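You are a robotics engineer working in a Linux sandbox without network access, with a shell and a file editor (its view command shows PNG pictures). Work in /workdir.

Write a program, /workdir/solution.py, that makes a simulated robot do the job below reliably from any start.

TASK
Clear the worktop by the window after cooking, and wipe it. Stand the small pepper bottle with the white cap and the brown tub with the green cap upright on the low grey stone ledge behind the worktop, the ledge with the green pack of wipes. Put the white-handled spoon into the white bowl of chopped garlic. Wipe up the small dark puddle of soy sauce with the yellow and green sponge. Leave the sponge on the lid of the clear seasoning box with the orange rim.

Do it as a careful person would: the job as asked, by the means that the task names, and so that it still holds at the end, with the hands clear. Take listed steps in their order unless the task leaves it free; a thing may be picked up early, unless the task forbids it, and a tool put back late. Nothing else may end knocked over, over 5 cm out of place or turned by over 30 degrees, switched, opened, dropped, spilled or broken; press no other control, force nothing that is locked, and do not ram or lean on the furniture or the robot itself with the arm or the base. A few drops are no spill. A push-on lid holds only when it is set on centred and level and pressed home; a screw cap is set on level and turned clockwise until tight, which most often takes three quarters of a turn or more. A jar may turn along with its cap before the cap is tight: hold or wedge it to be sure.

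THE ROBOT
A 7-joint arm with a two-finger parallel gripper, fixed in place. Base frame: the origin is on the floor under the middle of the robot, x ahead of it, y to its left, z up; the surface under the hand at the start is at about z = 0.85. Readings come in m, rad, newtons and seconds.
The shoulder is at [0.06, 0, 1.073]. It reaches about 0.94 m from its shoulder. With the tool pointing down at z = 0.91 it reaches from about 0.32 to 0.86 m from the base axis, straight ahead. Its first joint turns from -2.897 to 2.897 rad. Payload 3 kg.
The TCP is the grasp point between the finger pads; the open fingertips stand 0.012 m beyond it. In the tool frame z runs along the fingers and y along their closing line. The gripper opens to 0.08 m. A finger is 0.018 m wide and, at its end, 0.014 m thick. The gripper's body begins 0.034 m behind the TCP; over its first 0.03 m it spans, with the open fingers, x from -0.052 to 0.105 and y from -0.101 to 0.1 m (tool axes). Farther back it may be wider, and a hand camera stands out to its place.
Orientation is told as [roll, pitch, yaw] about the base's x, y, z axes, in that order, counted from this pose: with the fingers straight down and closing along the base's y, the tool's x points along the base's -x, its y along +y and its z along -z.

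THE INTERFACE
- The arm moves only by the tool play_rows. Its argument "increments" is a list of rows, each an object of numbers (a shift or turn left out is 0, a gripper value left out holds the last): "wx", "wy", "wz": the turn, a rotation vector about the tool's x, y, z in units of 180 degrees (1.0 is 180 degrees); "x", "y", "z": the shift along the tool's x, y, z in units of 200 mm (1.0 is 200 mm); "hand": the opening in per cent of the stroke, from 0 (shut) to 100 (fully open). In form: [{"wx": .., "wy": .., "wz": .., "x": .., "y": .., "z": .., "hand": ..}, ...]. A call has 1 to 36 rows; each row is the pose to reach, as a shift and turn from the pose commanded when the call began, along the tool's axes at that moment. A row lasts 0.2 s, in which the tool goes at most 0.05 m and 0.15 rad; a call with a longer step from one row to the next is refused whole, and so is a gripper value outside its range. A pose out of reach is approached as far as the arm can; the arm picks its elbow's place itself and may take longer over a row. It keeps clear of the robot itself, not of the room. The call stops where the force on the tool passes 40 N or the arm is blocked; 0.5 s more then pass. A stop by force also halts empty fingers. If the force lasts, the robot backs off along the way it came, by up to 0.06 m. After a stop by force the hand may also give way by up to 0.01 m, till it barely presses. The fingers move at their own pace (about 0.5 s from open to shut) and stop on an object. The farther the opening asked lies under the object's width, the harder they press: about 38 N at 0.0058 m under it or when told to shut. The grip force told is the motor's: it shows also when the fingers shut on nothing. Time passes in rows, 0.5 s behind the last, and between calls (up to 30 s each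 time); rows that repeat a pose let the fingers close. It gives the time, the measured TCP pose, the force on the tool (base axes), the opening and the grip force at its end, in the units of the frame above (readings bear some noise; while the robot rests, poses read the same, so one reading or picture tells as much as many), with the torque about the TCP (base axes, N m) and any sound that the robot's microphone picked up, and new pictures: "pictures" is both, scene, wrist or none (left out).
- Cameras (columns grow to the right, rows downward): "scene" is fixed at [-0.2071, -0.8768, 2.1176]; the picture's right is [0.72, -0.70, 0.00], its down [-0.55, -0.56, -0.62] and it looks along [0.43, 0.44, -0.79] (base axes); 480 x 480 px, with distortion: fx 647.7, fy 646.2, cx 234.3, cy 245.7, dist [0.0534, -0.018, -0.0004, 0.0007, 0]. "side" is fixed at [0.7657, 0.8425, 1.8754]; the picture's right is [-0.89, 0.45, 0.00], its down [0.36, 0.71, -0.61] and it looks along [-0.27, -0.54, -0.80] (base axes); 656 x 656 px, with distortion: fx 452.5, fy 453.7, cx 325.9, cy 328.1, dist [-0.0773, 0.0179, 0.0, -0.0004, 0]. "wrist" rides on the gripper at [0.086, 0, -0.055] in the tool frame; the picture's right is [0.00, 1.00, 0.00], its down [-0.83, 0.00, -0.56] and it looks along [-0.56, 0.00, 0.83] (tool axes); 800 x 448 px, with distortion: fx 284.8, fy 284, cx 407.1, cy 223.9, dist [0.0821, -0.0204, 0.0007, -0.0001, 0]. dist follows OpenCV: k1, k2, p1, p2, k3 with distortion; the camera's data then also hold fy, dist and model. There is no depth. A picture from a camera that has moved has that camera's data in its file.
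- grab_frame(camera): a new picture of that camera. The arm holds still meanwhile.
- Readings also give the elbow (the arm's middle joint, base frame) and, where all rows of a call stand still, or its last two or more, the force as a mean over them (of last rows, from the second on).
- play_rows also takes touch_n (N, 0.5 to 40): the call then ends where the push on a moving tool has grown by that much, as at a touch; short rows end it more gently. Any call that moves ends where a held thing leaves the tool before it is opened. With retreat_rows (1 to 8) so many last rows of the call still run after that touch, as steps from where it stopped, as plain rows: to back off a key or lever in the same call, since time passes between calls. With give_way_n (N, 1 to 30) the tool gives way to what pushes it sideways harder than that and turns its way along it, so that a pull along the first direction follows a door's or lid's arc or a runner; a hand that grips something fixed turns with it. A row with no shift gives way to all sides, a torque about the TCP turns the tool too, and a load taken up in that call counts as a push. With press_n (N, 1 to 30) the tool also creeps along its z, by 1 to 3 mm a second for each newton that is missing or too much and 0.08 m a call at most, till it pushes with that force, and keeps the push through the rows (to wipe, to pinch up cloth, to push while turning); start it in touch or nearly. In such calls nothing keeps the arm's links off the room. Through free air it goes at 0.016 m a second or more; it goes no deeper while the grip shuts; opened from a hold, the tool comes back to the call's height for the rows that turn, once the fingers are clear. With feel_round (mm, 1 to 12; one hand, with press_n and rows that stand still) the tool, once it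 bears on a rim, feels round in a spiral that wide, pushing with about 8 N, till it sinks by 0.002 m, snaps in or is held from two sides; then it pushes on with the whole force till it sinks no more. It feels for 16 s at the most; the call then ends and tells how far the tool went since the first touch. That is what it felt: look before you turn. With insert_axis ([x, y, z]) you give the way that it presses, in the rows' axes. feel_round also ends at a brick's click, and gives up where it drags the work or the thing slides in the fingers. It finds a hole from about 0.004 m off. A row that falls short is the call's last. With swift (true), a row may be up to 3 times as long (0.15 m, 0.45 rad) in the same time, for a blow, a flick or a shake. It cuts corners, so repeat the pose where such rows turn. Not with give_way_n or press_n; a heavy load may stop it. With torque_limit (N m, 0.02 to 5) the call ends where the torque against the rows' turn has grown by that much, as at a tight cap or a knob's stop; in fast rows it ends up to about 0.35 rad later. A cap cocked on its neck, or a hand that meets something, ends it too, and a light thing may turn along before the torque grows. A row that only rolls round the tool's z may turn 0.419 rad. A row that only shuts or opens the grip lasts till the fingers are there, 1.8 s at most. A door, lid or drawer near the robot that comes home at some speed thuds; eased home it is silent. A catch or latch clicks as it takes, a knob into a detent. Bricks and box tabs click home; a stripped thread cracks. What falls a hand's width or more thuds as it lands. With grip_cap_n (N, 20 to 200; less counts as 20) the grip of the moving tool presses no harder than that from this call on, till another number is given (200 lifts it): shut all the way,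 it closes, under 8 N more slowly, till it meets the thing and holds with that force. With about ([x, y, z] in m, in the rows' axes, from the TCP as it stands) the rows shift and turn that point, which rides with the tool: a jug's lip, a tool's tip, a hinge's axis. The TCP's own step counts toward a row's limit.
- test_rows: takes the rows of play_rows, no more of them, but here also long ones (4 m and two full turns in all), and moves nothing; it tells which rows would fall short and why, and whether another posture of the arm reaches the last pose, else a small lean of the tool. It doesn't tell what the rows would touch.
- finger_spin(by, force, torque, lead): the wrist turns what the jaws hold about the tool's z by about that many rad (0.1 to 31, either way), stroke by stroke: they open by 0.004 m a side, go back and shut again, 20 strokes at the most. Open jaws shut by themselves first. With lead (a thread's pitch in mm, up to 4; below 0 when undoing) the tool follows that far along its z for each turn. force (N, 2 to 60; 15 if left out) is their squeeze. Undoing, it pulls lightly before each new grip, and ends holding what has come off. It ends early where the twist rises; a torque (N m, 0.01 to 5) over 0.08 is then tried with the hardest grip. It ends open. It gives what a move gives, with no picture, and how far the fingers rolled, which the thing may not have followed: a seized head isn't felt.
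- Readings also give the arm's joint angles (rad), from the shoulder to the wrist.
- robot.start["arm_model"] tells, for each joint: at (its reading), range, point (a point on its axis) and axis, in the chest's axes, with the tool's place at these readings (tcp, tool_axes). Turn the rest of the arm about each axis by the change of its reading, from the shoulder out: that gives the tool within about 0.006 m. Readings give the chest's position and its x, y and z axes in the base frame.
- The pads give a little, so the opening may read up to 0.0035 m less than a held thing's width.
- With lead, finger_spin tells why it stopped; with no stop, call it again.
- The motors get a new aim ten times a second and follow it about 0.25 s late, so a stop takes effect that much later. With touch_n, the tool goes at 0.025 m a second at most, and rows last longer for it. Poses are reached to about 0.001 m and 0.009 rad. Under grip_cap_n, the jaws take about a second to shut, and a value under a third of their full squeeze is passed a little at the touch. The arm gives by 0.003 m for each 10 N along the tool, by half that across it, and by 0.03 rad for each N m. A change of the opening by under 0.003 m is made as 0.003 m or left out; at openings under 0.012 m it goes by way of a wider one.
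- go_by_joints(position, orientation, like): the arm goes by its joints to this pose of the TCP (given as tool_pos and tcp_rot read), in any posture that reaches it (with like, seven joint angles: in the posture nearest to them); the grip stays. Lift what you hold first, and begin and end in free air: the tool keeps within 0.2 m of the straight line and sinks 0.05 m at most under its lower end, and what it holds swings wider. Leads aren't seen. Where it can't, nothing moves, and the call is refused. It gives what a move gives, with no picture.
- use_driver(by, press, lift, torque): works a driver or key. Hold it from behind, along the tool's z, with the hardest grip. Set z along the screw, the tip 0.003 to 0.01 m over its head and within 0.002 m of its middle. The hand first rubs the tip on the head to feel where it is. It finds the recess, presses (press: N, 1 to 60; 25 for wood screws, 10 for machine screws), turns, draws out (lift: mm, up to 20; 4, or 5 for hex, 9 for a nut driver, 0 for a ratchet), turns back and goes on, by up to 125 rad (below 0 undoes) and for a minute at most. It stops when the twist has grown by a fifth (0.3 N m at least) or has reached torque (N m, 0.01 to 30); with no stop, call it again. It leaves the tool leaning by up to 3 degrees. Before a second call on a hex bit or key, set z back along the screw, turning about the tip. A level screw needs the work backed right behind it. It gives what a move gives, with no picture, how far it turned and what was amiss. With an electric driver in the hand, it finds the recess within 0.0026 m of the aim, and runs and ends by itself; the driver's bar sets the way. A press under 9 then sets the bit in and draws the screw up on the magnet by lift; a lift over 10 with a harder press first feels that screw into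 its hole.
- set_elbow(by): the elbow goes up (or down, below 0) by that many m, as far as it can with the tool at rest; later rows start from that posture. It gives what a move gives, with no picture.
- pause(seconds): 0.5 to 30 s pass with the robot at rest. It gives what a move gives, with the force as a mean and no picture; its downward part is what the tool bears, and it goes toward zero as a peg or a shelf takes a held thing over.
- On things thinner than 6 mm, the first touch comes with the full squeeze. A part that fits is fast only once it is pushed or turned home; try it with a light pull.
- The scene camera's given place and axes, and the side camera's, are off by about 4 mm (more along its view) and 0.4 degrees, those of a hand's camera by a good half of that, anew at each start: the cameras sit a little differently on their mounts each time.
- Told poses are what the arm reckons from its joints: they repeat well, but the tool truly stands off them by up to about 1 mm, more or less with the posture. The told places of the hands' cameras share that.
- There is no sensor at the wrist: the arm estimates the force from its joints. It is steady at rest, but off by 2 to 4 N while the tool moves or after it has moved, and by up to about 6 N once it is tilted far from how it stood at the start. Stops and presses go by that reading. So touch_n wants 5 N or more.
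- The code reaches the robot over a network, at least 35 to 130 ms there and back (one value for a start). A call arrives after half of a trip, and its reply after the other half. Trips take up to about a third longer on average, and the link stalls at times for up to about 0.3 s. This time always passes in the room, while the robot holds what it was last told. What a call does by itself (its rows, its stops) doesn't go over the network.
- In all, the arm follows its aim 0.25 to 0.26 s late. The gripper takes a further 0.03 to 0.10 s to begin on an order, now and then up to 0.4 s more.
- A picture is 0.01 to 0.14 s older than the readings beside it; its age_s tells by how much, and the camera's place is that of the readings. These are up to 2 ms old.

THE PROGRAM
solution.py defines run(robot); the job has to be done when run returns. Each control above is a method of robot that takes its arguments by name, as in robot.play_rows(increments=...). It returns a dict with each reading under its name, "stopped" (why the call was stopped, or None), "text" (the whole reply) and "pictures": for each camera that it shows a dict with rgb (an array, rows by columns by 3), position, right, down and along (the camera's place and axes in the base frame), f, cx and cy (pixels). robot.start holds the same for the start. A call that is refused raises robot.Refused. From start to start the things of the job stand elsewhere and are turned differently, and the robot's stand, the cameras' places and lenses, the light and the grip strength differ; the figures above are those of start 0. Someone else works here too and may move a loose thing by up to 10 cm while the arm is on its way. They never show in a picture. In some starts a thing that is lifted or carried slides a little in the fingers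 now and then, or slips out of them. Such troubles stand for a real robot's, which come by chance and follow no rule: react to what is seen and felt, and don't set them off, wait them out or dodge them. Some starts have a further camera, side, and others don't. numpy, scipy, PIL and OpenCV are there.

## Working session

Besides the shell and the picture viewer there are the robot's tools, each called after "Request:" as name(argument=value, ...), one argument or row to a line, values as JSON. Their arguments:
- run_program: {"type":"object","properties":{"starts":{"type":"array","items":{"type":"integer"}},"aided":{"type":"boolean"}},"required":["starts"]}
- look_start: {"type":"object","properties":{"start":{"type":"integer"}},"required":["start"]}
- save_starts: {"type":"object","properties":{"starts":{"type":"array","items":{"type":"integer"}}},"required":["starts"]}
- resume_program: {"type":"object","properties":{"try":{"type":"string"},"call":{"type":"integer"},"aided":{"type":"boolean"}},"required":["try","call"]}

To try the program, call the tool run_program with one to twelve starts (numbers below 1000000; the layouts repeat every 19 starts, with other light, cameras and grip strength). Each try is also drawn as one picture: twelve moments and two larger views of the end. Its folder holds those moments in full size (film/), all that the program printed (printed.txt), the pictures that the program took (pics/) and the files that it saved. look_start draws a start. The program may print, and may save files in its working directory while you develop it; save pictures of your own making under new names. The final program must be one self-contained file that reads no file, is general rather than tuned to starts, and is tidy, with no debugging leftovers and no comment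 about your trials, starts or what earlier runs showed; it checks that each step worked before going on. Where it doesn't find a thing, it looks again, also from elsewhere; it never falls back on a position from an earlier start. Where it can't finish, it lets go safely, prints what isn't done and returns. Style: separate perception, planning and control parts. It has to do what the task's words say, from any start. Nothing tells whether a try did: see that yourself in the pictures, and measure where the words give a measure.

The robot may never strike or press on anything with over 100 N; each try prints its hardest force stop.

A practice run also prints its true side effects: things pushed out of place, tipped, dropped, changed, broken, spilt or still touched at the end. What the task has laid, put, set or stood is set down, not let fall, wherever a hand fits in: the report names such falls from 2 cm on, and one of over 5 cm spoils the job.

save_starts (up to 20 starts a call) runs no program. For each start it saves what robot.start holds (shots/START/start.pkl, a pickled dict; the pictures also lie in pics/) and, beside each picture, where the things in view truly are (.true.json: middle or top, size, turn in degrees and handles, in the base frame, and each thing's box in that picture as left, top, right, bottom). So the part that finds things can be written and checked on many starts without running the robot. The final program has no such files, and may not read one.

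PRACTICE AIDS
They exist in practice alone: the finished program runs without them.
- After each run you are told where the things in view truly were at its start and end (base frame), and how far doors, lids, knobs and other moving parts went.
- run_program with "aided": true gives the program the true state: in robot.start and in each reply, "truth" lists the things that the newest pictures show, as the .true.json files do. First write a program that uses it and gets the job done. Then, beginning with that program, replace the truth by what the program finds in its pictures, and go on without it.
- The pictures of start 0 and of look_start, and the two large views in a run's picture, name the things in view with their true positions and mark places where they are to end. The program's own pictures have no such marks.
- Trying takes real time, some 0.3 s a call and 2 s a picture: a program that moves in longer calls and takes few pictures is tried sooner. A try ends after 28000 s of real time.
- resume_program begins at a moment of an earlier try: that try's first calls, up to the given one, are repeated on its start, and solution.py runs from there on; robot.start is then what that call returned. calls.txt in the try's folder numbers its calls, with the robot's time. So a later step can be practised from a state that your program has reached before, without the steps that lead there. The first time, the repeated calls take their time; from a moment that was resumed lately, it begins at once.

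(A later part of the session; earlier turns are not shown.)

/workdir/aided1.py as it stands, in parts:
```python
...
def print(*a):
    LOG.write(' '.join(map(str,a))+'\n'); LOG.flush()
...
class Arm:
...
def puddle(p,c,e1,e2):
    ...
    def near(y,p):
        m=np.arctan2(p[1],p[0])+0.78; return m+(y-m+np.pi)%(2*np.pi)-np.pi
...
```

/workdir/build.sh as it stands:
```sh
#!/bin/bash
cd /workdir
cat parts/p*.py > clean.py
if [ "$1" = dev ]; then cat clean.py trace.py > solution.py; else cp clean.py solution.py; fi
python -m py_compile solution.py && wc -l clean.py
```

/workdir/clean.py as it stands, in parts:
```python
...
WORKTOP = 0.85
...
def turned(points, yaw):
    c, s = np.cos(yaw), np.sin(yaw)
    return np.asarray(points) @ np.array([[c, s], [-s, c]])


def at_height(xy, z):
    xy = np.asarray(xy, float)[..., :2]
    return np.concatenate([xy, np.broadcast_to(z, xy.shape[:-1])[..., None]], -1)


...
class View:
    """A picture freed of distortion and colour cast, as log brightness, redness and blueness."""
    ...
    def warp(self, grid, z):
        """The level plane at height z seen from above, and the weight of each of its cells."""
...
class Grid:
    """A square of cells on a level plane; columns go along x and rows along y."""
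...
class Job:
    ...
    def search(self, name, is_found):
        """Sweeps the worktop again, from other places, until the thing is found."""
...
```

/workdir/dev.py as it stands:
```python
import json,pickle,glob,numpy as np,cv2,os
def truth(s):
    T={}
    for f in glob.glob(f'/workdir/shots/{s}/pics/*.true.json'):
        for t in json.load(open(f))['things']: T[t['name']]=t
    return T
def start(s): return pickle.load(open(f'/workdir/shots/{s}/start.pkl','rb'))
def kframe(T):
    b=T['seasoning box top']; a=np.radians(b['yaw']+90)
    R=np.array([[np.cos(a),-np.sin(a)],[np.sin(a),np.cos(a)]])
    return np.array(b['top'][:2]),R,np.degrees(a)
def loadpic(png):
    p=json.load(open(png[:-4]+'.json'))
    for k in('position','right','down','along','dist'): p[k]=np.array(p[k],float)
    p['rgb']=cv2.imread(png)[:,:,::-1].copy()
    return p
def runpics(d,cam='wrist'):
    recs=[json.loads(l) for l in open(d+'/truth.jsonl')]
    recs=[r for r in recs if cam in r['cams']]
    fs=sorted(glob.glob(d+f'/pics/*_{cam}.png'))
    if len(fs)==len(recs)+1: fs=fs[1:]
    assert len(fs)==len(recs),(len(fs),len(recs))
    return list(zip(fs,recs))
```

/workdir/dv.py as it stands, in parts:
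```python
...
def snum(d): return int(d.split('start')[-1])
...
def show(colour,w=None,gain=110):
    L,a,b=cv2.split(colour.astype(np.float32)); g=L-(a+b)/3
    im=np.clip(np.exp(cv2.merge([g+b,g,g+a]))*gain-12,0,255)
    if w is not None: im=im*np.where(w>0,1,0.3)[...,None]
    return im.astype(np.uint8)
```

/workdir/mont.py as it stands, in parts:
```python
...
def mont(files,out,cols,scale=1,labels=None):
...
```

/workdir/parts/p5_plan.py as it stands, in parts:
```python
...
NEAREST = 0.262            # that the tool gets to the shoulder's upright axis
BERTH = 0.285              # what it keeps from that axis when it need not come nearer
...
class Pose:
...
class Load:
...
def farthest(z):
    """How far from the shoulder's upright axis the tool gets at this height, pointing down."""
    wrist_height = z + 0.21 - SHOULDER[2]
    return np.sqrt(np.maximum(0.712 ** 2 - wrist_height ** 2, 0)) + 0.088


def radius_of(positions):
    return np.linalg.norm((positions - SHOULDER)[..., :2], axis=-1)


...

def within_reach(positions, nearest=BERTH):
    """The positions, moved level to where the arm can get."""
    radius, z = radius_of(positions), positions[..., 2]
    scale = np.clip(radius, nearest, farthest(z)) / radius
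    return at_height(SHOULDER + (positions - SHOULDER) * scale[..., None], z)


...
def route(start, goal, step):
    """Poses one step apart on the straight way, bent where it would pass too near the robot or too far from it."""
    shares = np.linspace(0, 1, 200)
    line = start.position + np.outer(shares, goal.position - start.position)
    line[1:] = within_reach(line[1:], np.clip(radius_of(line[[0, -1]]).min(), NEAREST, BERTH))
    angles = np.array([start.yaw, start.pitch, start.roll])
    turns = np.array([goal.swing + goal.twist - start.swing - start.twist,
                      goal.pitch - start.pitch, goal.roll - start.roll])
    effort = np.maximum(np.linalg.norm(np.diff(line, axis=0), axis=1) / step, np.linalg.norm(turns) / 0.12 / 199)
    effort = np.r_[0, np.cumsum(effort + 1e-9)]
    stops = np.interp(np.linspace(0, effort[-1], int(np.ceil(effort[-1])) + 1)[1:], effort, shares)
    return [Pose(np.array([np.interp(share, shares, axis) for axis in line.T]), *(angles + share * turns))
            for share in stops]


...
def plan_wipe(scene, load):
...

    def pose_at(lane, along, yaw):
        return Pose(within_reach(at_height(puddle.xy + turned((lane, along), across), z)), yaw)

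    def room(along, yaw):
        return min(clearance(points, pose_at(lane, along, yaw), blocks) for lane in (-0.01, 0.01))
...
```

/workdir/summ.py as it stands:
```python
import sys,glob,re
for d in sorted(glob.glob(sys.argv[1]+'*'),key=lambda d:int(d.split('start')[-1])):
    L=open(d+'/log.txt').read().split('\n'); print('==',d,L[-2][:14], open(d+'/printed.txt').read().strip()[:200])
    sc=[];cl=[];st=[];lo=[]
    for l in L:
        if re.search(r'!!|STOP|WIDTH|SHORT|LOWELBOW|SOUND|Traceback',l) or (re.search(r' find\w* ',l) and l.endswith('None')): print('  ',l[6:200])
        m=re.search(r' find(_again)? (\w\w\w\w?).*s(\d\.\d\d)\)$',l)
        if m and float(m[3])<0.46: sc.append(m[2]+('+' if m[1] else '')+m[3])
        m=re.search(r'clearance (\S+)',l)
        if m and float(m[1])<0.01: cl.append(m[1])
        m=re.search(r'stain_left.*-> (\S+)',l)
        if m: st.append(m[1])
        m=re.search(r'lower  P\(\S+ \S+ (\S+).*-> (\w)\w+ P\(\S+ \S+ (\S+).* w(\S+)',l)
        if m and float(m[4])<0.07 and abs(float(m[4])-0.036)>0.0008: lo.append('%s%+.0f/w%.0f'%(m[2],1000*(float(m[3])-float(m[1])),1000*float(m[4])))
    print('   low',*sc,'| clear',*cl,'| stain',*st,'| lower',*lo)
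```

View /workdir/runs/022_start67/film.png

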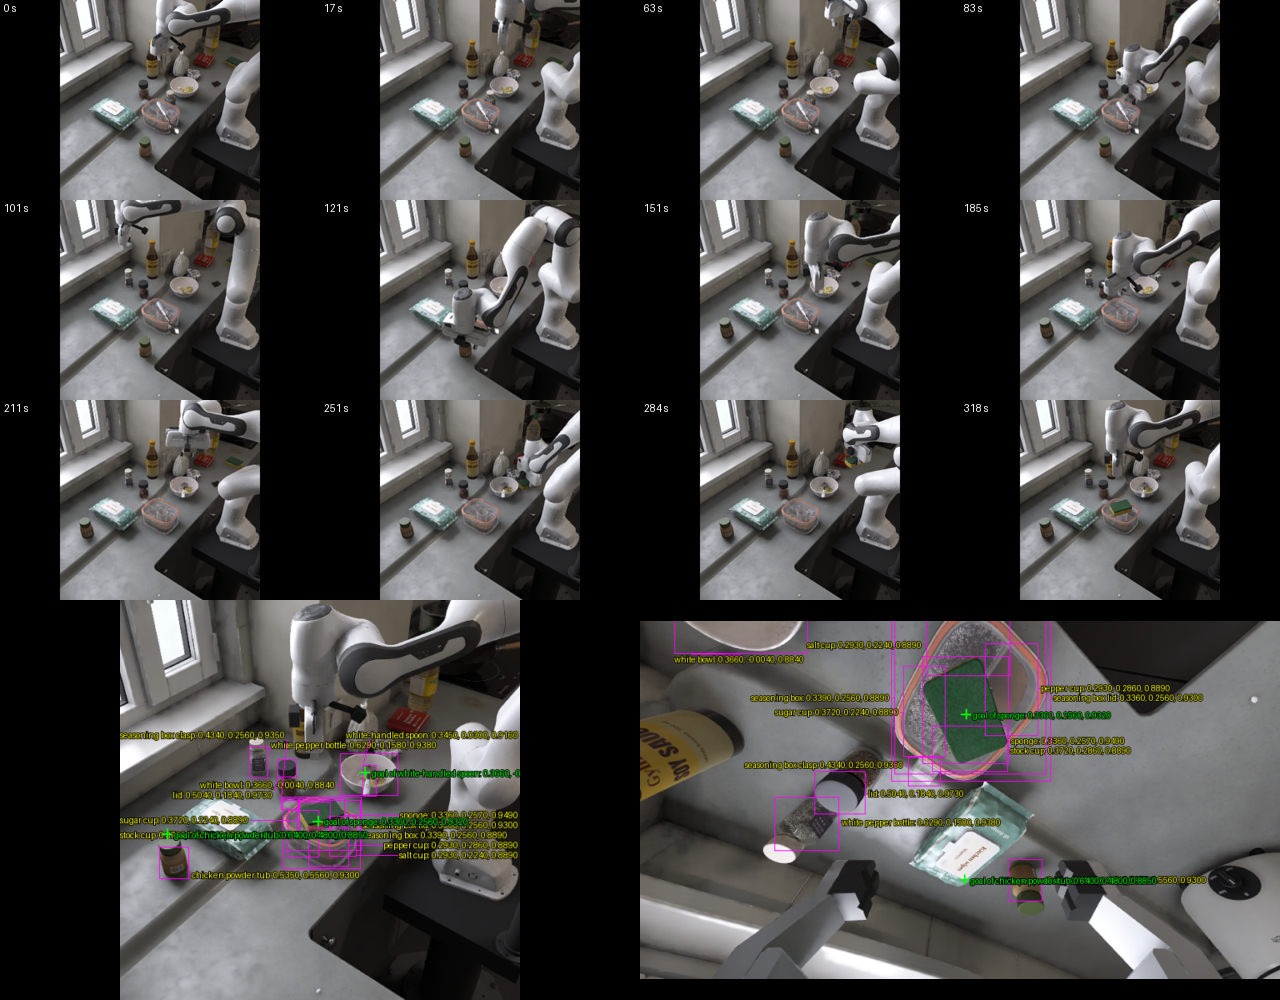

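```bash
cd /workdir && python - <<'E'
from dev import *
T=truth(48)
for k in ('stone ledge','seasoning box top','white bowl','white-handled spoon'): print(T[k])
print([k for k in T])
E
grep -A12 't 24[2-9]' runs/022_start67/log.txt | cut -c1-170 | sed -n 1,22p; ls runs/022_start67/pics | tail -22 | tr '\n' ' '; cat mont.py
```

```text
{'name': 'stone ledge', 'top': [0.64, 0.48, 0.885], 'size': [1.04, 0.3], 'yaw': -90.0}
{'name': 'seasoning box top', 'top': [0.336, 0.256, 0.932], 'size': [0.116, 0.14], 'yaw': -90.0}
{'name': 'white bowl', 'centre': [0.365, -0.004, 0.884], 'size': [0.158, 0.158, 0.068], 'yaw': -2.0, 'tilt': 0, 'foot_top_z': [0.85, 0.918], 'box': [257, 188, 325, 240]}
{'name': 'white-handled spoon', 'centre': [0.281, 0.282, 0.934], 'size': [0.21, 0.039, 0.015], 'yaw': 152.0, 'tilt': 11, 'foot_top_z': [0.906, 0.962], 'box': [233, 260, 293, 341]}
['white pepper bottle', 'stone ledge', 'chicken powder tub', 'white-handled spoon', 'white bowl', 'sponge', 'seasoning box top', 'lid', 'soy sauce bottle', 'light switch rocker', 'starch bag', 'five-spice jar', 'crumpled tissue', 'seasoning box clasp']
  564 t 242.5       q [-0.94  0.05 -0.21  2.39  0.02  0.7  -1.02] P(0.263 -0.454 0.938 y-8 p-0 tw0.2) elb1.38
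  572 t 244.3       q [-0.82 -0.29 -0.14  2.78 -0.08  0.65 -1.35] P(0.280 -0.305 0.937 y27 p0 tw0.6) elb1.40
  581 t 246.6       q [-0.28 -0.66 -0.4   3.03 -0.35  0.76 -1.42] P(0.298 -0.158 0.938 y62 p-0 tw0.9) elb1.37
  584 t 247.5    unwind [-0.28 -0.66 -0.4   3.03 -0.35  0.76 -1.42] [-0.27 -0.67 -0.42  3.03 -0.37  0.77 -1.41] 0.9s 0.0005  SHORT LOAD
  588 t 248.5       q [ 0.   -0.65 -0.8   3.03 -0.7   0.73 -1.19] P(0.298 -0.156 0.908 y62 p-0 tw0.9) elb1.36
  599 t 251.3       q [ 0.1  -0.49 -0.94  3.03 -0.79  0.56 -1.14] P(0.298 -0.158 0.874 y62 p-0 tw0.9) elb1.37
  599 t 251.3 lower  P(0.298 -0.157 0.861 y62 p0 tw0.9) -> True P(0.298 -0.158 0.874 y62 p-0 tw0.9) w0.0386 g7.6 F [ 0.6 -0.2  2.1] elb1.37
  698 t 277.6       q [ 0.04 -0.44 -0.86  3.05 -0.72  0.51 -1.19] P(0.297 -0.157 0.870 y62 p-0 tw0.9) elb1.38
  698 t 277.6 plan_carrying_height   P(0.297 -0.157 0.870 y62 p-0 tw0.9) P(0.276 -0.170 1.030 y62 p0 tw1.0) -> 1.030
  706 t 279.7       q [ 0.06 -1.01 -0.64  2.88 -0.56  1.23 -1.18] P(0.298 -0.157 1.029 y62 p-0 tw0.9) elb1.30
  716 t 282.5    unwind [ 0.06 -1.01 -0.64  2.88 -0.56  1.23 -1.18] [-0.61 -0.84  0.03  2.91  0.03  1.08 -1.68] 2.8s 0.0005   LOAD
  719 t 283.5       q [-0.65 -0.89 -0.02  2.93 -0.02  1.1  -1.73] P(0.276 -0.171 1.030 y62 p0 tw1.0) elb1.34
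  721 t 283.5 stain_left Puddle[ 0.26  -0.201] n512 -> 0.023
  721 t 283.5 attempt  wipe_puddle -> None P(0.276 -0.171 1.030 y62 p0 tw1.0) w0.0384 g7.9 F [ 0.5 -0.7 -0.4] elb1.34
  723 t 283.5 find_again seasoning box S(0.334 0.253 0.930 y0 p0 s0.83) -> S(0.334 0.249 0.930 y-2 p0 s0.63)
  723 t 283.5    clearance 0.041
  723 t 283.5 plan_sponge_on_lid  1.077 -> P(0.334 0.253 0.955 y60 p0 tw-0.5)
171_wrist.json 171_wrist.png 173_wrist.json 173_wrist.png 175_wrist.json 175_wrist.png 178_wrist.json 178_wrist.png 201_wrist.json 201_wrist.png 202_scene.json 202_scene.png 213_wrist.json 213_wrist.png 216_wrist.json 216_wrist.png 219_wrist.json 219_wrist.png 222_wrist.json 222_wrist.png 225_wrist.json 225_wrist.png import sys,cv2,numpy as np
def mont(files,out,cols,scale=1,labels=None):
    ims=[cv2.imread(f) if isinstance(f,str) else f for f in files]
    h=max(i.shape[0] for i in ims);w=max(i.shape[1] for i in ims)
    rows=(len(ims)+cols-1)//cols
    M=np.zeros((rows*h,cols*w,3),np.uint8)
    for k,i in enumerate(ims):
        i=i.copy()
        cv2.putText(i,str(labels[k] if labels else k),(5,20),0,0.7,(0,255,255),2)
        M[k//cols*h:k//cols*h+i.shape[0],k%cols*w:k%cols*w+i.shape[1]]=i
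    if scale!=1: M=cv2.resize(M,None,fx=scale,fy=scale,interpolation=cv2.INTER_AREA if scale<1 else cv2.INTER_CUBIC)
    cv2.imwrite(out,M)
```

```bash
cd /workdir && python - <<'E'
p='parts/p5_plan.py'; s=open(p).read()
s=s.replace('''def within_reach(positions, nearest=BERTH):
    """The positions, moved level to where the arm can get."""
    radius, z = radius_of(positions), positions[..., 2]
    scale = np.clip(radius, nearest, farthest(z)) / radius
''','''def within_reach(positions, needed=BERTH):
    """The positions, moved level to where the arm can get; no nearer to the robot than is needed."""
    radius, z = radius_of(positions), positions[..., 2]
    scale = np.clip(radius, np.clip(needed, NEAREST, BERTH), farthest(z)) / radius
''')
s=s.replace("within_reach(line[1:], np.clip(radius_of(line[[0, -1]]).min(), NEAREST, BERTH))","within_reach(line[1:], radius_of(line[[0, -1]]).min())")
s=s.replace('''    def pose_at(lane, along, yaw):
        return Pose(within_reach(at_height(puddle.xy + turned((lane, along), across), z)), yaw)
''','''    def pose_at(lane, along, yaw):
        middle = at_height(puddle.xy, z)
        return Pose(within_reach(middle + at_height(turned((lane, along), across), 0.0), radius_of(middle)), yaw)
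''')
open(p,'w').write(s)
E
cat > wipeview.py <<'E'
import sys,glob,re,json
from dv import *
ims=[];lab=[]
for d in sorted(glob.glob(sys.argv[1]+'*'),key=snum):
    xy=np.array(eval(sys.argv[2])) if len(sys.argv)>2 else None
    m=re.search(r'find_puddle.*Puddle\[ *(\S+) +(\S+?) *\]',open(d+'/log.txt').read()); xy=np.array([float(m[1]),float(m[2])])
    fs=sorted(glob.glob(d+'/pics/*_wrist.png')); near=[]
    for f in fs:
        v=View(loadpic(f)); 
        if np.linalg.norm(v.position[:2]-xy)<0.125 and v.position[2]<1.24:
            c,w=v.warp(Grid(xy,0.1,0.001),WORKTOP)
            if w[70:130,70:130].min()>0: near.append((v.position[2],show(c,w,150)))
    low=[i for z,i in near if z<1.1]
    ims+=[near[0][1],low[-1]]; lab+=[snum(d),'after']
mont(ims,'v/wipe.png',6,1,lab)
E
python wipeview.py runs/022
```

```text
(no output)
```

View /workdir/v/wipe.png

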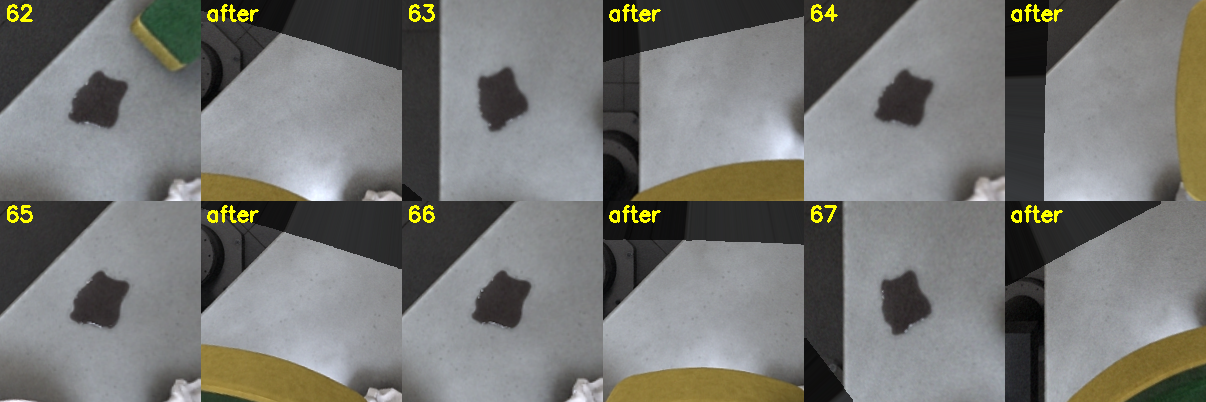

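```bash
cd /workdir && for r in 010 011 013 015 022; do python summ.py runs/$r | grep -E '^==|lower|left the|WIDTH' | sed -e 's/.*| lower//' -e 's/^== runs\/\([0-9_a-z]*\).*/@\1/' -e 's/.*t *\([0-9.]*\) *STOP.*left the.*/ LEFT@\1/' -e 's/.*t *\([0-9.]*\) *WIDTH \(\S*\) > \(\S*\).*/ W@\1:\2>\3/' | tr -d '\n' | sed 's/@0/\n0/g'; done | cut -c1-220; echo; for s in $(seq 38 56); do python - <<E
from dev import *
import numpy as np
T=truth($s if $s!=39 else 20); o,R,a=kframe(T); t=T.get('white-handled spoon')
if t:
    c=(np.array(t['centre'][:2])-o)@R; y=np.radians(t['yaw']-a); h=np.array([np.cos(y),np.sin(y)])
    print($s%19,c.round(3),round(np.degrees(y)),t['tilt'],t['foot_top_z'],'grasp',(c-0.045*h).round(3),'end',(c-0.105*h).round(3))
E
done
```

```text
010_start0 T+12/w53 T+12/w54 F+0/w14 T+14/w39 T+11/w38 T+10/w38
010_start2 LEFT@216.4 T+11/w45 T+12/w54 F+0/w14 T+12/w38 T+4/w38 T+13/w38 T+10/w38
010_start6 LEFT@152.2 W@152.2:0.0138>0.0000 T+15/w44 T+13/w54 F+0/w14 T+12/w39 T+11/w39 T+13/w39
010_start26 T+12/w54 T+13/w54 F+0/w14 T+11/w39 T+10/w39 T+11/w39
010_start40 T+12/w46 T+13/w54 F+0/w14 T+11/w38 T+8/w38
010_start41 T+12/w46 T+13/w54 F+0/w14 T+12/w38 T+9/w39
011_start42 T+12/w54 T+13/w53 F-1/w14 T+11/w39 T+9/w39 T+9/w39
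011_start43 T+12/w45 T+12/w53 F+0/w14 T+12/w37 T+10/w37
011_start44 T+14/w45 T+12/w54 F+0/w14 T+11/w39 T+12/w39 T+9/w39
011_start45 T+12/w54 T+12/w54 F+0/w13 T+13/w38 T+10/w39
011_start46 T+20/w43 T+14/w54 F+1/w13 T+12/w38 T+10/w38
011_start47 T+12/w54 T+12/w54 F-1/w14 T+11/w39 T+8/w39
011_start48 LEFT@324.2   t 368.9   !! lower the arm fell short   t 414.2   !! lower the arm fell short   t 459.5   !! lower the arm fell short   t 503.6   !! lower the arm fell short T+12/w46 F+5/w54 T+5/w54 F+7/w54 T+6/
011_start49 T+12/w45 T+12/w54 F-1/w14 T+14/w39 T+12/w39
011_start50 T+12/w46 T+5/w54 T+5/w54 T+5/w54 T+5/w54 T+5/w54 F+0/w15 T+11/w39 T+11/w39
011_start51 T+12/w45 T+11/w53 F+0/w14 T+14/w38 T+9/w38
011_start52 LEFT@148.8 W@148.8:0.0139>0.0000 T+13/w46 T+12/w53 F+0/w14 T+12/w38 T+10/w38
011_start53 T+13/w45 T+13/w54 F-1/w14 T+11/w39 T+9/w39
013_start48 T+11/w45 T+11/w54 F+0/w14 F+21/w39 T+4/w39 T+11/w39 T+9/w38
013_start50 T+12/w46 T+11/w54 F+0/w14 T+13/w39 T+11/w39
013_start54 T+12/w54 T+13/w54 F+1/w14 T+12/w39 T+10/w39 T+8/w39
013_start55 LEFT@238.4 T+12/w45 T+12/w53 F+2/w14 T+12/w38 F+3/w39 T+12/w38 T+10/w38
013_start56 T+12/w45 T+13/w54 F+1/w14 T+12/w39 T+9/w39
013_start57 T+12/w53 T+11/w54 F+0/w14
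015_start48 T+11/w54 T+11/w54 F+0/w15 T+11/w38 T+9/w38 T+8/w38 T+8/w38 F+1/w38 T+11/w38 T+10/w38
015_start55 W@86.7:0.0451>0.0400 T+22/w40 T+12/w53 F+1/w14
015_start58 W@87.9:0.0452>0.0429 T+18/w43 T+12/w53 F-1/w14 T+12/w38 T+10/w38
015_start59 LEFT@192.2 W@192.2:0.0140>0.0000 T+11/w46 T+12/w54 T+5/w12 T+5/w14 T+12/w39 T+11/w39
015_start60 T+13/w45 T+13/w54 F-1/w14 T+10/w38 T+8/w38
015_start61 T+12/w54 T+12/w53 F-1/w14 T+12/w38 T+7/w38
022_start62 T+12/w46 T+12/w53 F+0/w14 T+12/w39 T+9/w39
022_start63 T+12/w45 T+14/w54 F-1/w14 T+13/w38 T+7/w39
022_start64 T+13/w54 T+12/w54 F+0/w14 T+12/w39 T+7/w39
022_start65 T+12/w46 T+12/w54 F+0/w13 T+13/w38 T+12/w38
022_start66 T+12/w53 T+12/w54 F+0/w14 T+12/w39 T+11/w39
022_start67 T+13/w46 T+12/w54 F-1/w15 T+13/w39 T+12/w39

0 [0.012 0.038] 91 11 [0.907, 0.961] grasp [ 0.013 -0.007] end [ 0.014 -0.067]
1 [-0.042  0.05 ] 82 12 [0.904, 0.964] grasp [-0.048  0.005] end [-0.057 -0.054]
2 [0.006 0.003] -123 0 [0.932, 0.947] grasp [0.031 0.041] end [0.063 0.091]
3 [0.035 0.068] 78 13 [0.903, 0.964] grasp [0.026 0.024] end [ 0.013 -0.035]
4 [0.026 0.028] 17 1 [0.93, 0.949] grasp [-0.017  0.014] end [-0.074 -0.003]
5 [0.006 0.018] 34 0 [0.932, 0.947] grasp [-0.031 -0.007] end [-0.081 -0.041]
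6 [-0.013  0.047] -8 0 [0.932, 0.947] grasp [-0.058  0.053] end [-0.117  0.062]
7 [0.001 0.007] -53 0 [0.932, 0.947] grasp [-0.026  0.043] end [-0.062  0.091]
8 [-0.015  0.035] -21 0 [0.932, 0.947] grasp [-0.057  0.051] end [-0.113  0.072]
9 [-0.015  0.035] -21 0 [0.932, 0.947] grasp [-0.057  0.051] end [-0.113  0.072]
10 [-0.055  0.026] 152 11 [0.906, 0.962] grasp [-0.015  0.005] end [ 0.038 -0.023]
11 [-0.013  0.017] -44 0 [0.932, 0.947] grasp [-0.045  0.048] end [-0.088  0.09 ]
12 [0.027 0.041] 112 11 [0.906, 0.962] grasp [ 0.044 -0.001] end [ 0.066 -0.056]
13 [-0.013  0.017] 26 0 [0.932, 0.947] grasp [-0.053 -0.003] end [-0.107 -0.029]
14 [-0.017  0.023] -197 0 [0.932, 0.947] grasp [0.026 0.009] end [ 0.083 -0.008]
15 [-0.024 -0.001] 30 0 [0.932, 0.947] grasp [-0.063 -0.024] end [-0.115 -0.054]
16 [ 0.032 -0.002] -77 0 [0.932, 0.948] grasp [0.022 0.042] end [0.008 0.1  ]
17 [-0.013 -0.028] -189 0 [0.932, 0.947] grasp [ 0.032 -0.035] end [ 0.091 -0.045]
18 [0.    0.008] -131 0 [0.932, 0.947] grasp [0.03  0.042] end [0.069 0.087]
```

```bash
cd /workdir && grep -iE 'left the|slip' runs/00[3-9]*/printed.txt runs/00[3-9]*/log.txt 2>/dev/null | cut -c1-160; ./build.sh dev
```

```text
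runs/006_start1/log.txt:   STOP 81.9 [0.3585, -0.6489, 0.8728] stopped in row 3: the held thing left the tool; the commanded pose is now the measured one
runs/006_start1/log.txt:shut 81.9 [0.3585, -0.6489, 0.8728] F [0.6, -0.4, 0.0] w 0.0415 6.5 stopped in row 3: the held thing left the tool; the commande
runs/006_start3/log.txt:   STOP 85.8 [0.3768, -0.6225, 0.8725] stopped in row 3: the held thing left the tool; the commanded pose is now the measured one
runs/006_start3/log.txt:shut 85.8 [0.3768, -0.6225, 0.8725] F [-0.8, -3.9, 2.9] w 0.039 7.6 stopped in row 3: the held thing left the tool; the commande
runs/006_start6/log.txt:   STOP 23.0 [0.399, -0.1, 1.0179] stopped in row 5: the held thing left the tool; the commanded pose is now the measured one
runs/006_start6/log.txt:lift 23.0 [0.399, -0.1, 1.0179] F [-1.6, -1.1, 1.7] w 0.0 28.8 stopped in row 5: the held thing left the tool; the commande
1257 clean.py
```

Request:
run_program(
  starts=[6,52,59,55],
)

```text
start 6: the program ran to its end; ended at 296 s after 185 calls; force stops 0; side effects: none; picture: runs/023_start6/film.png
truly, at the start (base frame, m): white pepper bottle middle [0.399, -0.1, 0.903], turned 3.0 degrees; stone ledge top [0.74, 0.23, 0.885], turned -90.0 degrees; chicken powder tub middle [0.38, 0.17, 0.895], turned -90.0 degrees; white-handled spoon middle [0.423, 0.053, 0.94], turned -8.0 degrees; white bowl middle [0.398, -0.257, 0.884], turned -11.0 degrees; sponge middle [0.346, -0.679, 0.866]; seasoning box top top [0.436, 0.006, 0.932], turned -90.0 degrees; lid middle [0.38, 0.17, 0.935], turned -90.0 degrees; wipes pack lid middle [0.622, 0.146, 0.951], turned to -0.0 degrees (shut 0.0, open 150.0); wipes lid frame middle [0.622, 0.147, 0.947], turned -90.0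 degrees; seasoning box lid middle [0.436, 0.006, 0.93], turned to -0.0 degrees (shut 0.0, open 105.0); kitchen wipes pack middle [0.62, 0.147, 0.915]; pepper cup middle [0.393, 0.036, 0.889], turned -90.0 degrees; seasoning box clasp middle [0.534, 0.006, 0.935], turned to 88.0 degrees (shut 0.0, open 90.0); stock cup middle [0.472, 0.036, 0.889], turned -90.0 degrees; little plastic spoon middle [0.431, 0.006, 0.886], turned -142.0 degrees
truly, at the end (base frame, m): white pepper bottle middle [0.707, -0.11, 0.938], turned -57.0 degrees; stone ledge top [0.74, 0.23, 0.885], turned -90.0 degrees; chicken powder tub middle [0.636, 0.287, 0.93], turned -58.0 degrees; white-handled spoon middle [0.39, -0.219, 0.916], turned -74.0 degrees; white bowl middle [0.398, -0.257, 0.884], turned -11.0 degrees; sponge middle [0.438, 0.005, 0.949]; seasoning box top top [0.436, 0.006, 0.932], turned -90.0 degrees; seasoning box lid middle [0.436, 0.006, 0.93], turned to -0.0 degrees (shut 0.0, open 105.0); seasoning box clasp middle [0.534, 0.006, 0.935], turned to 88.0 degrees (shut 0.0, open 90.0); lid middle [0.603, -0.067, 0.973], turned -90.0 degrees; sugar cup middle [0.472, -0.026, 0.889], turned -90.0 degrees; stock cup middle [0.472, 0.036, 0.889], turned -90.0 degrees; five-spice jar middle [0.603, -0.067, 0.933], turned -90.0 degrees; seasoning box middle [0.439, 0.006, 0.889], turned -90.0 degrees; salt cup middle [0.393, -0.026, 0.889], turned -90.0 degrees; pepper cup middle [0.393, 0.036, 0.889], turned -90.0 degrees
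truly, parts that move: wipes pack lid turns from 0 (shut) to 150 (open) degrees: -0 at the start, -0 to -0 on the way, -0 at the end; seasoning box lid turns from 0 (shut) to 105 (open) degrees: -0 at the start, -0 to -0 on the way, -0 at the end; seasoning box clasp turns from 0 (shut) to 90 (open) degrees: 88 at the start, 88 to 88 on the way, 88 at the end; light switch rocker turns from -7 (shut) to 7 (open) degrees: 7 at the start, 7 to 7 on the way, 7 at the end; hob power key slides from 0 (shut) to 2 (open) mm: -0 at the start, -0 to -0 on the way, -0 at the end; narrow cupboard door turns from 0 (shut) to 108 (open) degrees: 0 at the start, 0 to 0 on the way, 0 at the end
All done.

start 52: the program ran to its end; ended at 317 s after 190 calls; force stops 0; side effects: none; picture: runs/023_start52/film.png
truly, at the start (base frame, m): white pepper bottle middle [0.311, 0.243, 0.903], turned 141.0 degrees; stone ledge top [0.29, 0.686, 0.885], turned -45.0 degrees; chicken powder tub middle [0.056, 0.442, 0.895], turned -43.0 degrees; white-handled spoon middle [0.205, 0.317, 0.94], turned -152.0 degrees; white bowl middle [0.411, 0.139, 0.884], turned 135.0 degrees; sponge middle [0.718, -0.256, 0.866]; seasoning box top top [0.233, 0.313, 0.932], turned -45.0 degrees; wipes pack lid middle [0.266, 0.543, 0.951], turned to -0.0 degrees (shut 0.0, open 150.0); wipes lid frame middle [0.265, 0.544, 0.947], turned -45.0 degrees; kitchen wipes pack middle [0.264, 0.542, 0.915]; seasoning box clasp middle [0.302, 0.382, 0.935], turned to 88.0 degrees (shut 0.0, open 90.0); lid middle [0.056, 0.442, 0.935], turned -43.0 degrees; lid middle [0.403, 0.38, 0.973], turned -45.0 degrees; seasoning box lid middle [0.233, 0.313, 0.93], turned to -0.0 degrees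 (shut 0.0, open 105.0); stock cup middle [0.237, 0.359, 0.889], turned -45.0 degrees; five-spice jar middle [0.403, 0.38, 0.933], turned -45.0 degrees
truly, at the end (base frame, m): white pepper bottle middle [0.506, 0.446, 0.938], turned 80.0 degrees; stone ledge top [0.29, 0.686, 0.885], turned -45.0 degrees; chicken powder tub middle [0.163, 0.665, 0.93], turned -71.0 degrees; white-handled spoon middle [0.383, 0.167, 0.914], turned -45.0 degrees; white bowl middle [0.411, 0.139, 0.884], turned 135.0 degrees; sponge middle [0.233, 0.314, 0.949]; seasoning box top top [0.233, 0.313, 0.932], turned -45.0 degrees; seasoning box lid middle [0.233, 0.313, 0.93], turned to -0.0 degrees (shut 0.0, open 105.0); seasoning box clasp middle [0.302, 0.382, 0.935], turned to 88.0 degrees (shut 0.0, open 90.0); lid middle [0.403, 0.38, 0.973], turned -45.0 degrees; stock cup middle [0.237, 0.359, 0.889], turned -45.0 degrees; sugar cup middle [0.281, 0.315, 0.889], turned -45.0 degrees; little plastic spoon middle [0.23, 0.309, 0.886], turned -97.0 degrees; seasoning box middle [0.235, 0.315, 0.889], turned -45.0 degrees; five-spice jar middle [0.403, 0.38, 0.933], turned -45.0 degrees; pepper cup middle [0.181, 0.303, 0.889], turned -45.0 degrees
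truly, parts that move: wipes pack lid turns from 0 (shut) to 150 (open) degrees: -0 at the start, -0 to -0 on the way, -0 at the end; seasoning box clasp turns from 0 (shut) to 90 (open) degrees: 88 at the start, 88 to 88 on the way, 88 at the end; seasoning box lid turns from 0 (shut) to 105 (open) degrees: -0 at the start, -0 to -0 on the way, -0 at the end; light switch rocker turns from -7 (shut) to 7 (open) degrees: 7 at the start, 7 to 7 on the way, 7 at the end; narrow cupboard door turns from 0 (shut) to 108 (open) degrees: 0 at the start, 0 to 0 on the way, 0 at the end; window handle turns from 0 (shut) to 90 (open) degrees: 0 at the start, 0 to 0 on the way, 0 at the end
All done.

start 59: the program ran to its end; ended at 300 s after 186 calls; force stops 0; side effects: none; picture: runs/023_start59/film.png
truly, at the start (base frame, m): white pepper bottle middle [0.41, -0.01, 0.903], turned -90.0 degrees; stone ledge top [0.69, 0.33, 0.885], turned -90.0 degrees; chicken powder tub middle [0.344, 0.291, 0.895], turned -39.0 degrees; white-handled spoon middle [0.392, 0.109, 0.94], turned -123.0 degrees; white bowl middle [0.374, -0.167, 0.884], turned 112.0 degrees; sponge middle [0.299, -0.516, 0.866]; seasoning box top top [0.386, 0.106, 0.932], turned -90.0 degrees; lid middle [0.344, 0.291, 0.935], turned -39.0 degrees; wipes pack lid middle [0.572, 0.246, 0.951], turned to -0.0 degrees (shut 0.0, open 150.0); wipes lid frame middle [0.572, 0.247, 0.947], turned -90.0 degrees; seasoning box lid middle [0.386, 0.106, 0.93], turned to -0.0 degrees (shut 0.0, open 105.0); seasoning box clasp middle [0.484, 0.106, 0.935], turned to 88.0 degrees (shut 0.0, open 90.0); kitchen wipes pack middle [0.57, 0.247, 0.915]; stock cup middle [0.422,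 0.136, 0.889], turned -90.0 degrees; pepper cup middle [0.343, 0.136, 0.889], turned -90.0 degrees; lid middle [0.554, 0.034, 0.973], turned -90.0 degrees
truly, at the end (base frame, m): white pepper bottle middle [0.675, 0.005, 0.938], turned -152.0 degrees; stone ledge top [0.69, 0.33, 0.885], turned -90.0 degrees; chicken powder tub middle [0.583, 0.382, 0.93], turned -80.0 degrees; white-handled spoon middle [0.392, -0.133, 0.916], turned -120.0 degrees; white bowl middle [0.373, -0.169, 0.884], turned 112.0 degrees; sponge middle [0.388, 0.106, 0.949]; seasoning box top top [0.386, 0.106, 0.932], turned -90.0 degrees; seasoning box lid middle [0.386, 0.106, 0.93], turned to -0.0 degrees (shut 0.0, open 105.0); seasoning box clasp middle [0.484, 0.106, 0.935], turned to 88.0 degrees (shut 0.0, open 90.0); lid middle [0.554, 0.034, 0.973], turned -90.0 degrees; stock cup middle [0.422, 0.136, 0.889], turned -90.0 degrees; sugar cup middle [0.422, 0.074, 0.889], turned -90.0 degrees; little plastic spoon middle [0.381, 0.106, 0.886], turned -142.0 degrees; seasoning box middle [0.388, 0.106, 0.889], turned -90.0 degrees; five-spice jar middle [0.554, 0.034, 0.933], turned -90.0 degrees; pepper cup middle [0.343, 0.136, 0.889], turned -90.0 degrees
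truly, parts that move: wipes pack lid turns from 0 (shut) to 150 (open) degrees: -0 at the start, -0 to -0 on the way, -0 at the end; seasoning box lid turns from 0 (shut) to 105 (open) degrees: -0 at the start, -0 to -0 on the way, -0 at the end; seasoning box clasp turns from 0 (shut) to 90 (open) degrees: 88 at the start, 88 to 88 on the way, 88 at the end; light switch rocker turns from -7 (shut) to 7 (open) degrees: 7 at the start, 7 to 7 on the way, 7 at the end; narrow cupboard door turns from 0 (shut) to 108 (open) degrees: 0 at the start, 0 to 0 on the way, 0 at the end
All done.

start 55: the program ran to its end; ended at 289 s after 182 calls; force stops 0; side effects: none; picture: runs/023_start55/film.png
truly, at the start (base frame, m): white pepper bottle middle [0.339, 0.34, 0.903], turned -138.0 degrees; stone ledge top [0.325, 0.792, 0.885], turned -45.0 degrees; chicken powder tub middle [0.08, 0.551, 0.895], turned 35.0 degrees; white-handled spoon middle [0.279, 0.39, 0.94], turned -144.0 degrees; white bowl middle [0.474, 0.228, 0.884], turned 26.0 degrees; sponge middle [0.648, -0.009, 0.866]; seasoning box top top [0.268, 0.419, 0.932], turned -45.0 degrees; lid middle [0.339, 0.34, 0.951], turned -138.0 degrees; seasoning box lid middle [0.268, 0.419, 0.93], turned to -0.0 degrees (shut 0.0, open 105.0); salt cup middle [0.261, 0.365, 0.889], turned -45.0 degrees; seasoning box clasp middle [0.338, 0.488, 0.935], turned to 88.0 degrees (shut 0.0, open 90.0); pepper cup middle [0.217, 0.409, 0.889], turned -45.0 degrees; little plastic spoon middle [0.265, 0.415, 0.886], turned -97.0 degrees; seasoning box middle [0.27, 0.421, 0.889], turned -45.0 degrees; sugar cup middle [0.317, 0.421, 0.889], turned -45.0 degrees; lid middle [0.438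, 0.486, 0.973], turned -45.0 degrees
truly, at the end (base frame, m): white pepper bottle middle [0.439, 0.59, 0.938], turned -164.0 degrees; stone ledge top [0.325, 0.792, 0.885], turned -45.0 degrees; chicken powder tub middle [0.214, 0.754, 0.93], turned 36.0 degrees; white-handled spoon middle [0.467, 0.267, 0.913], turned -73.0 degrees; white bowl middle [0.476, 0.221, 0.884], turned 26.0 degrees; sponge middle [0.269, 0.42, 0.949]; seasoning box top top [0.268, 0.419, 0.932], turned -45.0 degrees; seasoning box lid middle [0.268, 0.419, 0.93], turned to -0.0 degrees (shut 0.0, open 105.0); seasoning box clasp middle [0.338, 0.488, 0.935], turned to 88.0 degrees (shut 0.0, open 90.0); lid middle [0.438, 0.486, 0.973], turned -45.0 degrees; lid middle [0.439, 0.59, 0.986], turned -164.0 degrees; stock cup middle [0.273, 0.465, 0.889], turned -45.0 degrees; little plastic spoon middle [0.265, 0.415, 0.886], turned -97.0 degrees; sugar cup middle [0.317, 0.421, 0.889], turned -45.0 degrees; seasoning box middle [0.27, 0.421, 0.889], turned -45.0 degrees; five-spice jar middle [0.438, 0.486, 0.933], turned -45.0 degrees
truly, parts that move: seasoning box lid turns from 0 (shut) to 105 (open) degrees: -0 at the start, -0 to -0 on the way, -0 at the end; seasoning box clasp turns from 0 (shut) to 90 (open) degrees: 88 at the start, 88 to 88 on the way, 88 at the end; wipes pack lid turns from 0 (shut) to 150 (open) degrees: -0 at the start, -0 to -0 on the way, -0 at the end; light switch rocker turns from -7 (shut) to 7 (open) degrees: 7 at the start, 7 to 7 on the way, 7 at the end; narrow cupboard door turns from 0 (shut) to 108 (open) degrees: 0 at the start, 0 to 0 on the way, 0 at the end
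All done.
```

```bash
cd /workdir; python summ.py runs/023 | cut -c1-230;  grep -v ' q \[' runs/023_start55/log.txt | grep -A14 'plan_grasp  spoon' | tail -16 | cut -c1-180
```

```text
== runs/023_start6   660 t 295.5  All done.
   t   8.3    unwind [ 2.31 -0.76 -0.39  2.17 -0.26  1.68  0.5 ] [ 2.31 -0.76 -0.39  2.17 -0.26  1.68  0.5 ] 0.0s 0.0000  SHORT 
   t   8.3    unwind [ 2.31 -0.76 -0.39  2.17 -0.26  1.68  0.5 ] [ 2.31 -0.76 -0.39  2.17 -0.26  1.68  0.5 ] 0.0s 0.0000  SHORT 
   t 255.7 find_again seasoning box S(0.437 0.005 0.930 y0 p0 s0.65) -> None
   low seas+0.37 | clear | stain 0.030 | lower T+15/w45 T+12/w54 F-1/w14 T+10/w39 T+8/w39
== runs/023_start52   690 t 317.1  All done.
   t 277.3 find_again seasoning box S(0.233 0.313 0.930 y46 p0 s0.65) -> None
   low seas+0.38 | clear | stain 0.032 | lower T+12/w45 T+12/w54 F+1/w13
== runs/023_start55   646 t 288.6  All done.
   t  68.7   !! plan_grasp there is no room for the hand within reach
   t 105.7   !! plan_grasp there is no room for the hand within reach
   t 171.9    unwind [ 0.92 -0.11 -0.32  2.38  0.37  0.8  -1.49] [ 0.92 -0.11 -0.32  2.38  0.37  0.8  -1.48] 0.8s 0.0001  SHORT LOAD
   t 182.2    unwind [ 0.85 -0.26 -0.26  2.14  0.26  1.15 -1.34] [ 0.85 -0.26 -0.26  2.14  0.26  1.15 -1.34] 0.9s 0.0002  SHORT 
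   t 245.8    unwind [-0.26 -0.    0.25  2.19 -0.    0.96 -1.87] [-0.26 -0.    0.25  2.19 -0.    0.96 -1.87] 1.2s 0.0001  SHORT LOAD
   t 248.7 find_again seasoning box S(0.268 0.421 0.930 y44 p0 s0.42) -> None
   low seas0.42 pack0.45 seas+0.38 | clear | stain 0.028 | lower T+16/w44 T+13/w53 T+4/w14 T+11/w38 T+10/w38
== runs/023_start59   644 t 300.4  All done.
   t   8.5    unwind [ 2.14 -0.72 -0.29  2.18 -0.19  1.66  0.4 ] [ 2.14 -0.72 -0.29  2.18 -0.19  1.66  0.4 ] 0.0s 0.0000  SHORT 
   t   8.5    unwind [ 2.14 -0.72 -0.29  2.18 -0.19  1.66  0.4 ] [ 2.14 -0.72 -0.29  2.18 -0.19  1.66  0.4 ] 0.0s 0.0000  SHORT 
   t 182.8    unwind [ 0.05 -0.58 -0.46  2.77  0.12  0.84 -1.47] [-0.13 -0.54 -0.27  2.77  0.26  0.86 -1.58] 1.9s 0.0004  SHORT LOAD
   t 257.3 find_again seasoning box S(0.385 0.104 0.930 y2 p0 s0.63) -> None
   low seas+0.38 | clear 0.007 | stain 0.033 | lower T+12/w45 T+13/w54 F+1/w14 T+12/w39 T+10/w39
  326 t 158.2    clearance 0.047
  326 t 158.2 plan_grasp  spoon 0.623 -> P(0.319 0.420 0.946 y396 p-0 tw-1.2)
  328 t 159.5 grip  0.036 -> None P(0.318 0.421 1.020 y36 p0 tw-1.2) w0.0363 g0.1 F [-1.4 -0.7  1.5] elb1.40
  330 t 162.2 lower  P(0.319 0.420 0.946 y396 p-0 tw-1.2) -> False P(0.319 0.420 0.946 y36 p-0 tw-1.2) w0.0363 g0.1 F [0.6 0.1 1.6] elb1.39
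  333 t 163.3 grip  0.000 -> None P(0.318 0.420 0.946 y36 p-0 tw-1.2) w0.0141 g39.5 F [0.2 0.4 1.6] elb1.39
  333 t 163.3    clearance 0.062
  333 t 163.3 plan_spoon_in_bowl   -> P(0.455 0.309 0.935 y105 p-18 tw0.4)
  333 t 163.3 plan_carrying_height   P(0.319 0.420 0.946 y396 p-0 tw-1.2) P(0.319 0.420 0.986 y105 p-0 tw0.0) -> 0.986
  333 t 163.3 plan_carrying_height   P(0.318 0.420 0.946 y36 p-0 tw-1.2) P(0.319 0.420 0.986 y105 p-0 tw0.0) -> 0.986
  344 t 167.8 find_again bowl S(0.476 0.230 0.918 y0 p0 s0.87) -> S(0.462 0.231 0.918 y0 p0 s0.68)
  344 t 167.8    clearance 0.062
  344 t 167.8 plan_spoon_in_bowl   -> P(0.455 0.309 0.935 y105 p-18 tw0.4)
  344 t 167.8 plan_carrying_height   P(0.319 0.420 0.986 y105 p-0 tw0.0) P(0.455 0.309 0.985 y105 p-18 tw0.4) -> 1.016
  351 t 171.9    unwind [ 0.92 -0.11 -0.32  2.38  0.37  0.8  -1.49] [ 0.92 -0.11 -0.32  2.38  0.37  0.8  -1.48] 0.8s 0.0001  SHORT LOAD
  365 t 176.3 lower  P(0.455 0.309 0.935 y105 p-18 tw0.4) -> True P(0.455 0.309 0.939 y105 p-18 tw0.4) w0.0141 g40.2 F [-1.3 -1.   0.3] elb1.39
  368 t 177.5 grip  0.036 -> None P(0.455 0.309 0.939 y105 p-18 tw0.4) w0.0363 g0.2 F [-1.5 -0.5 -0.2] elb1.39
```

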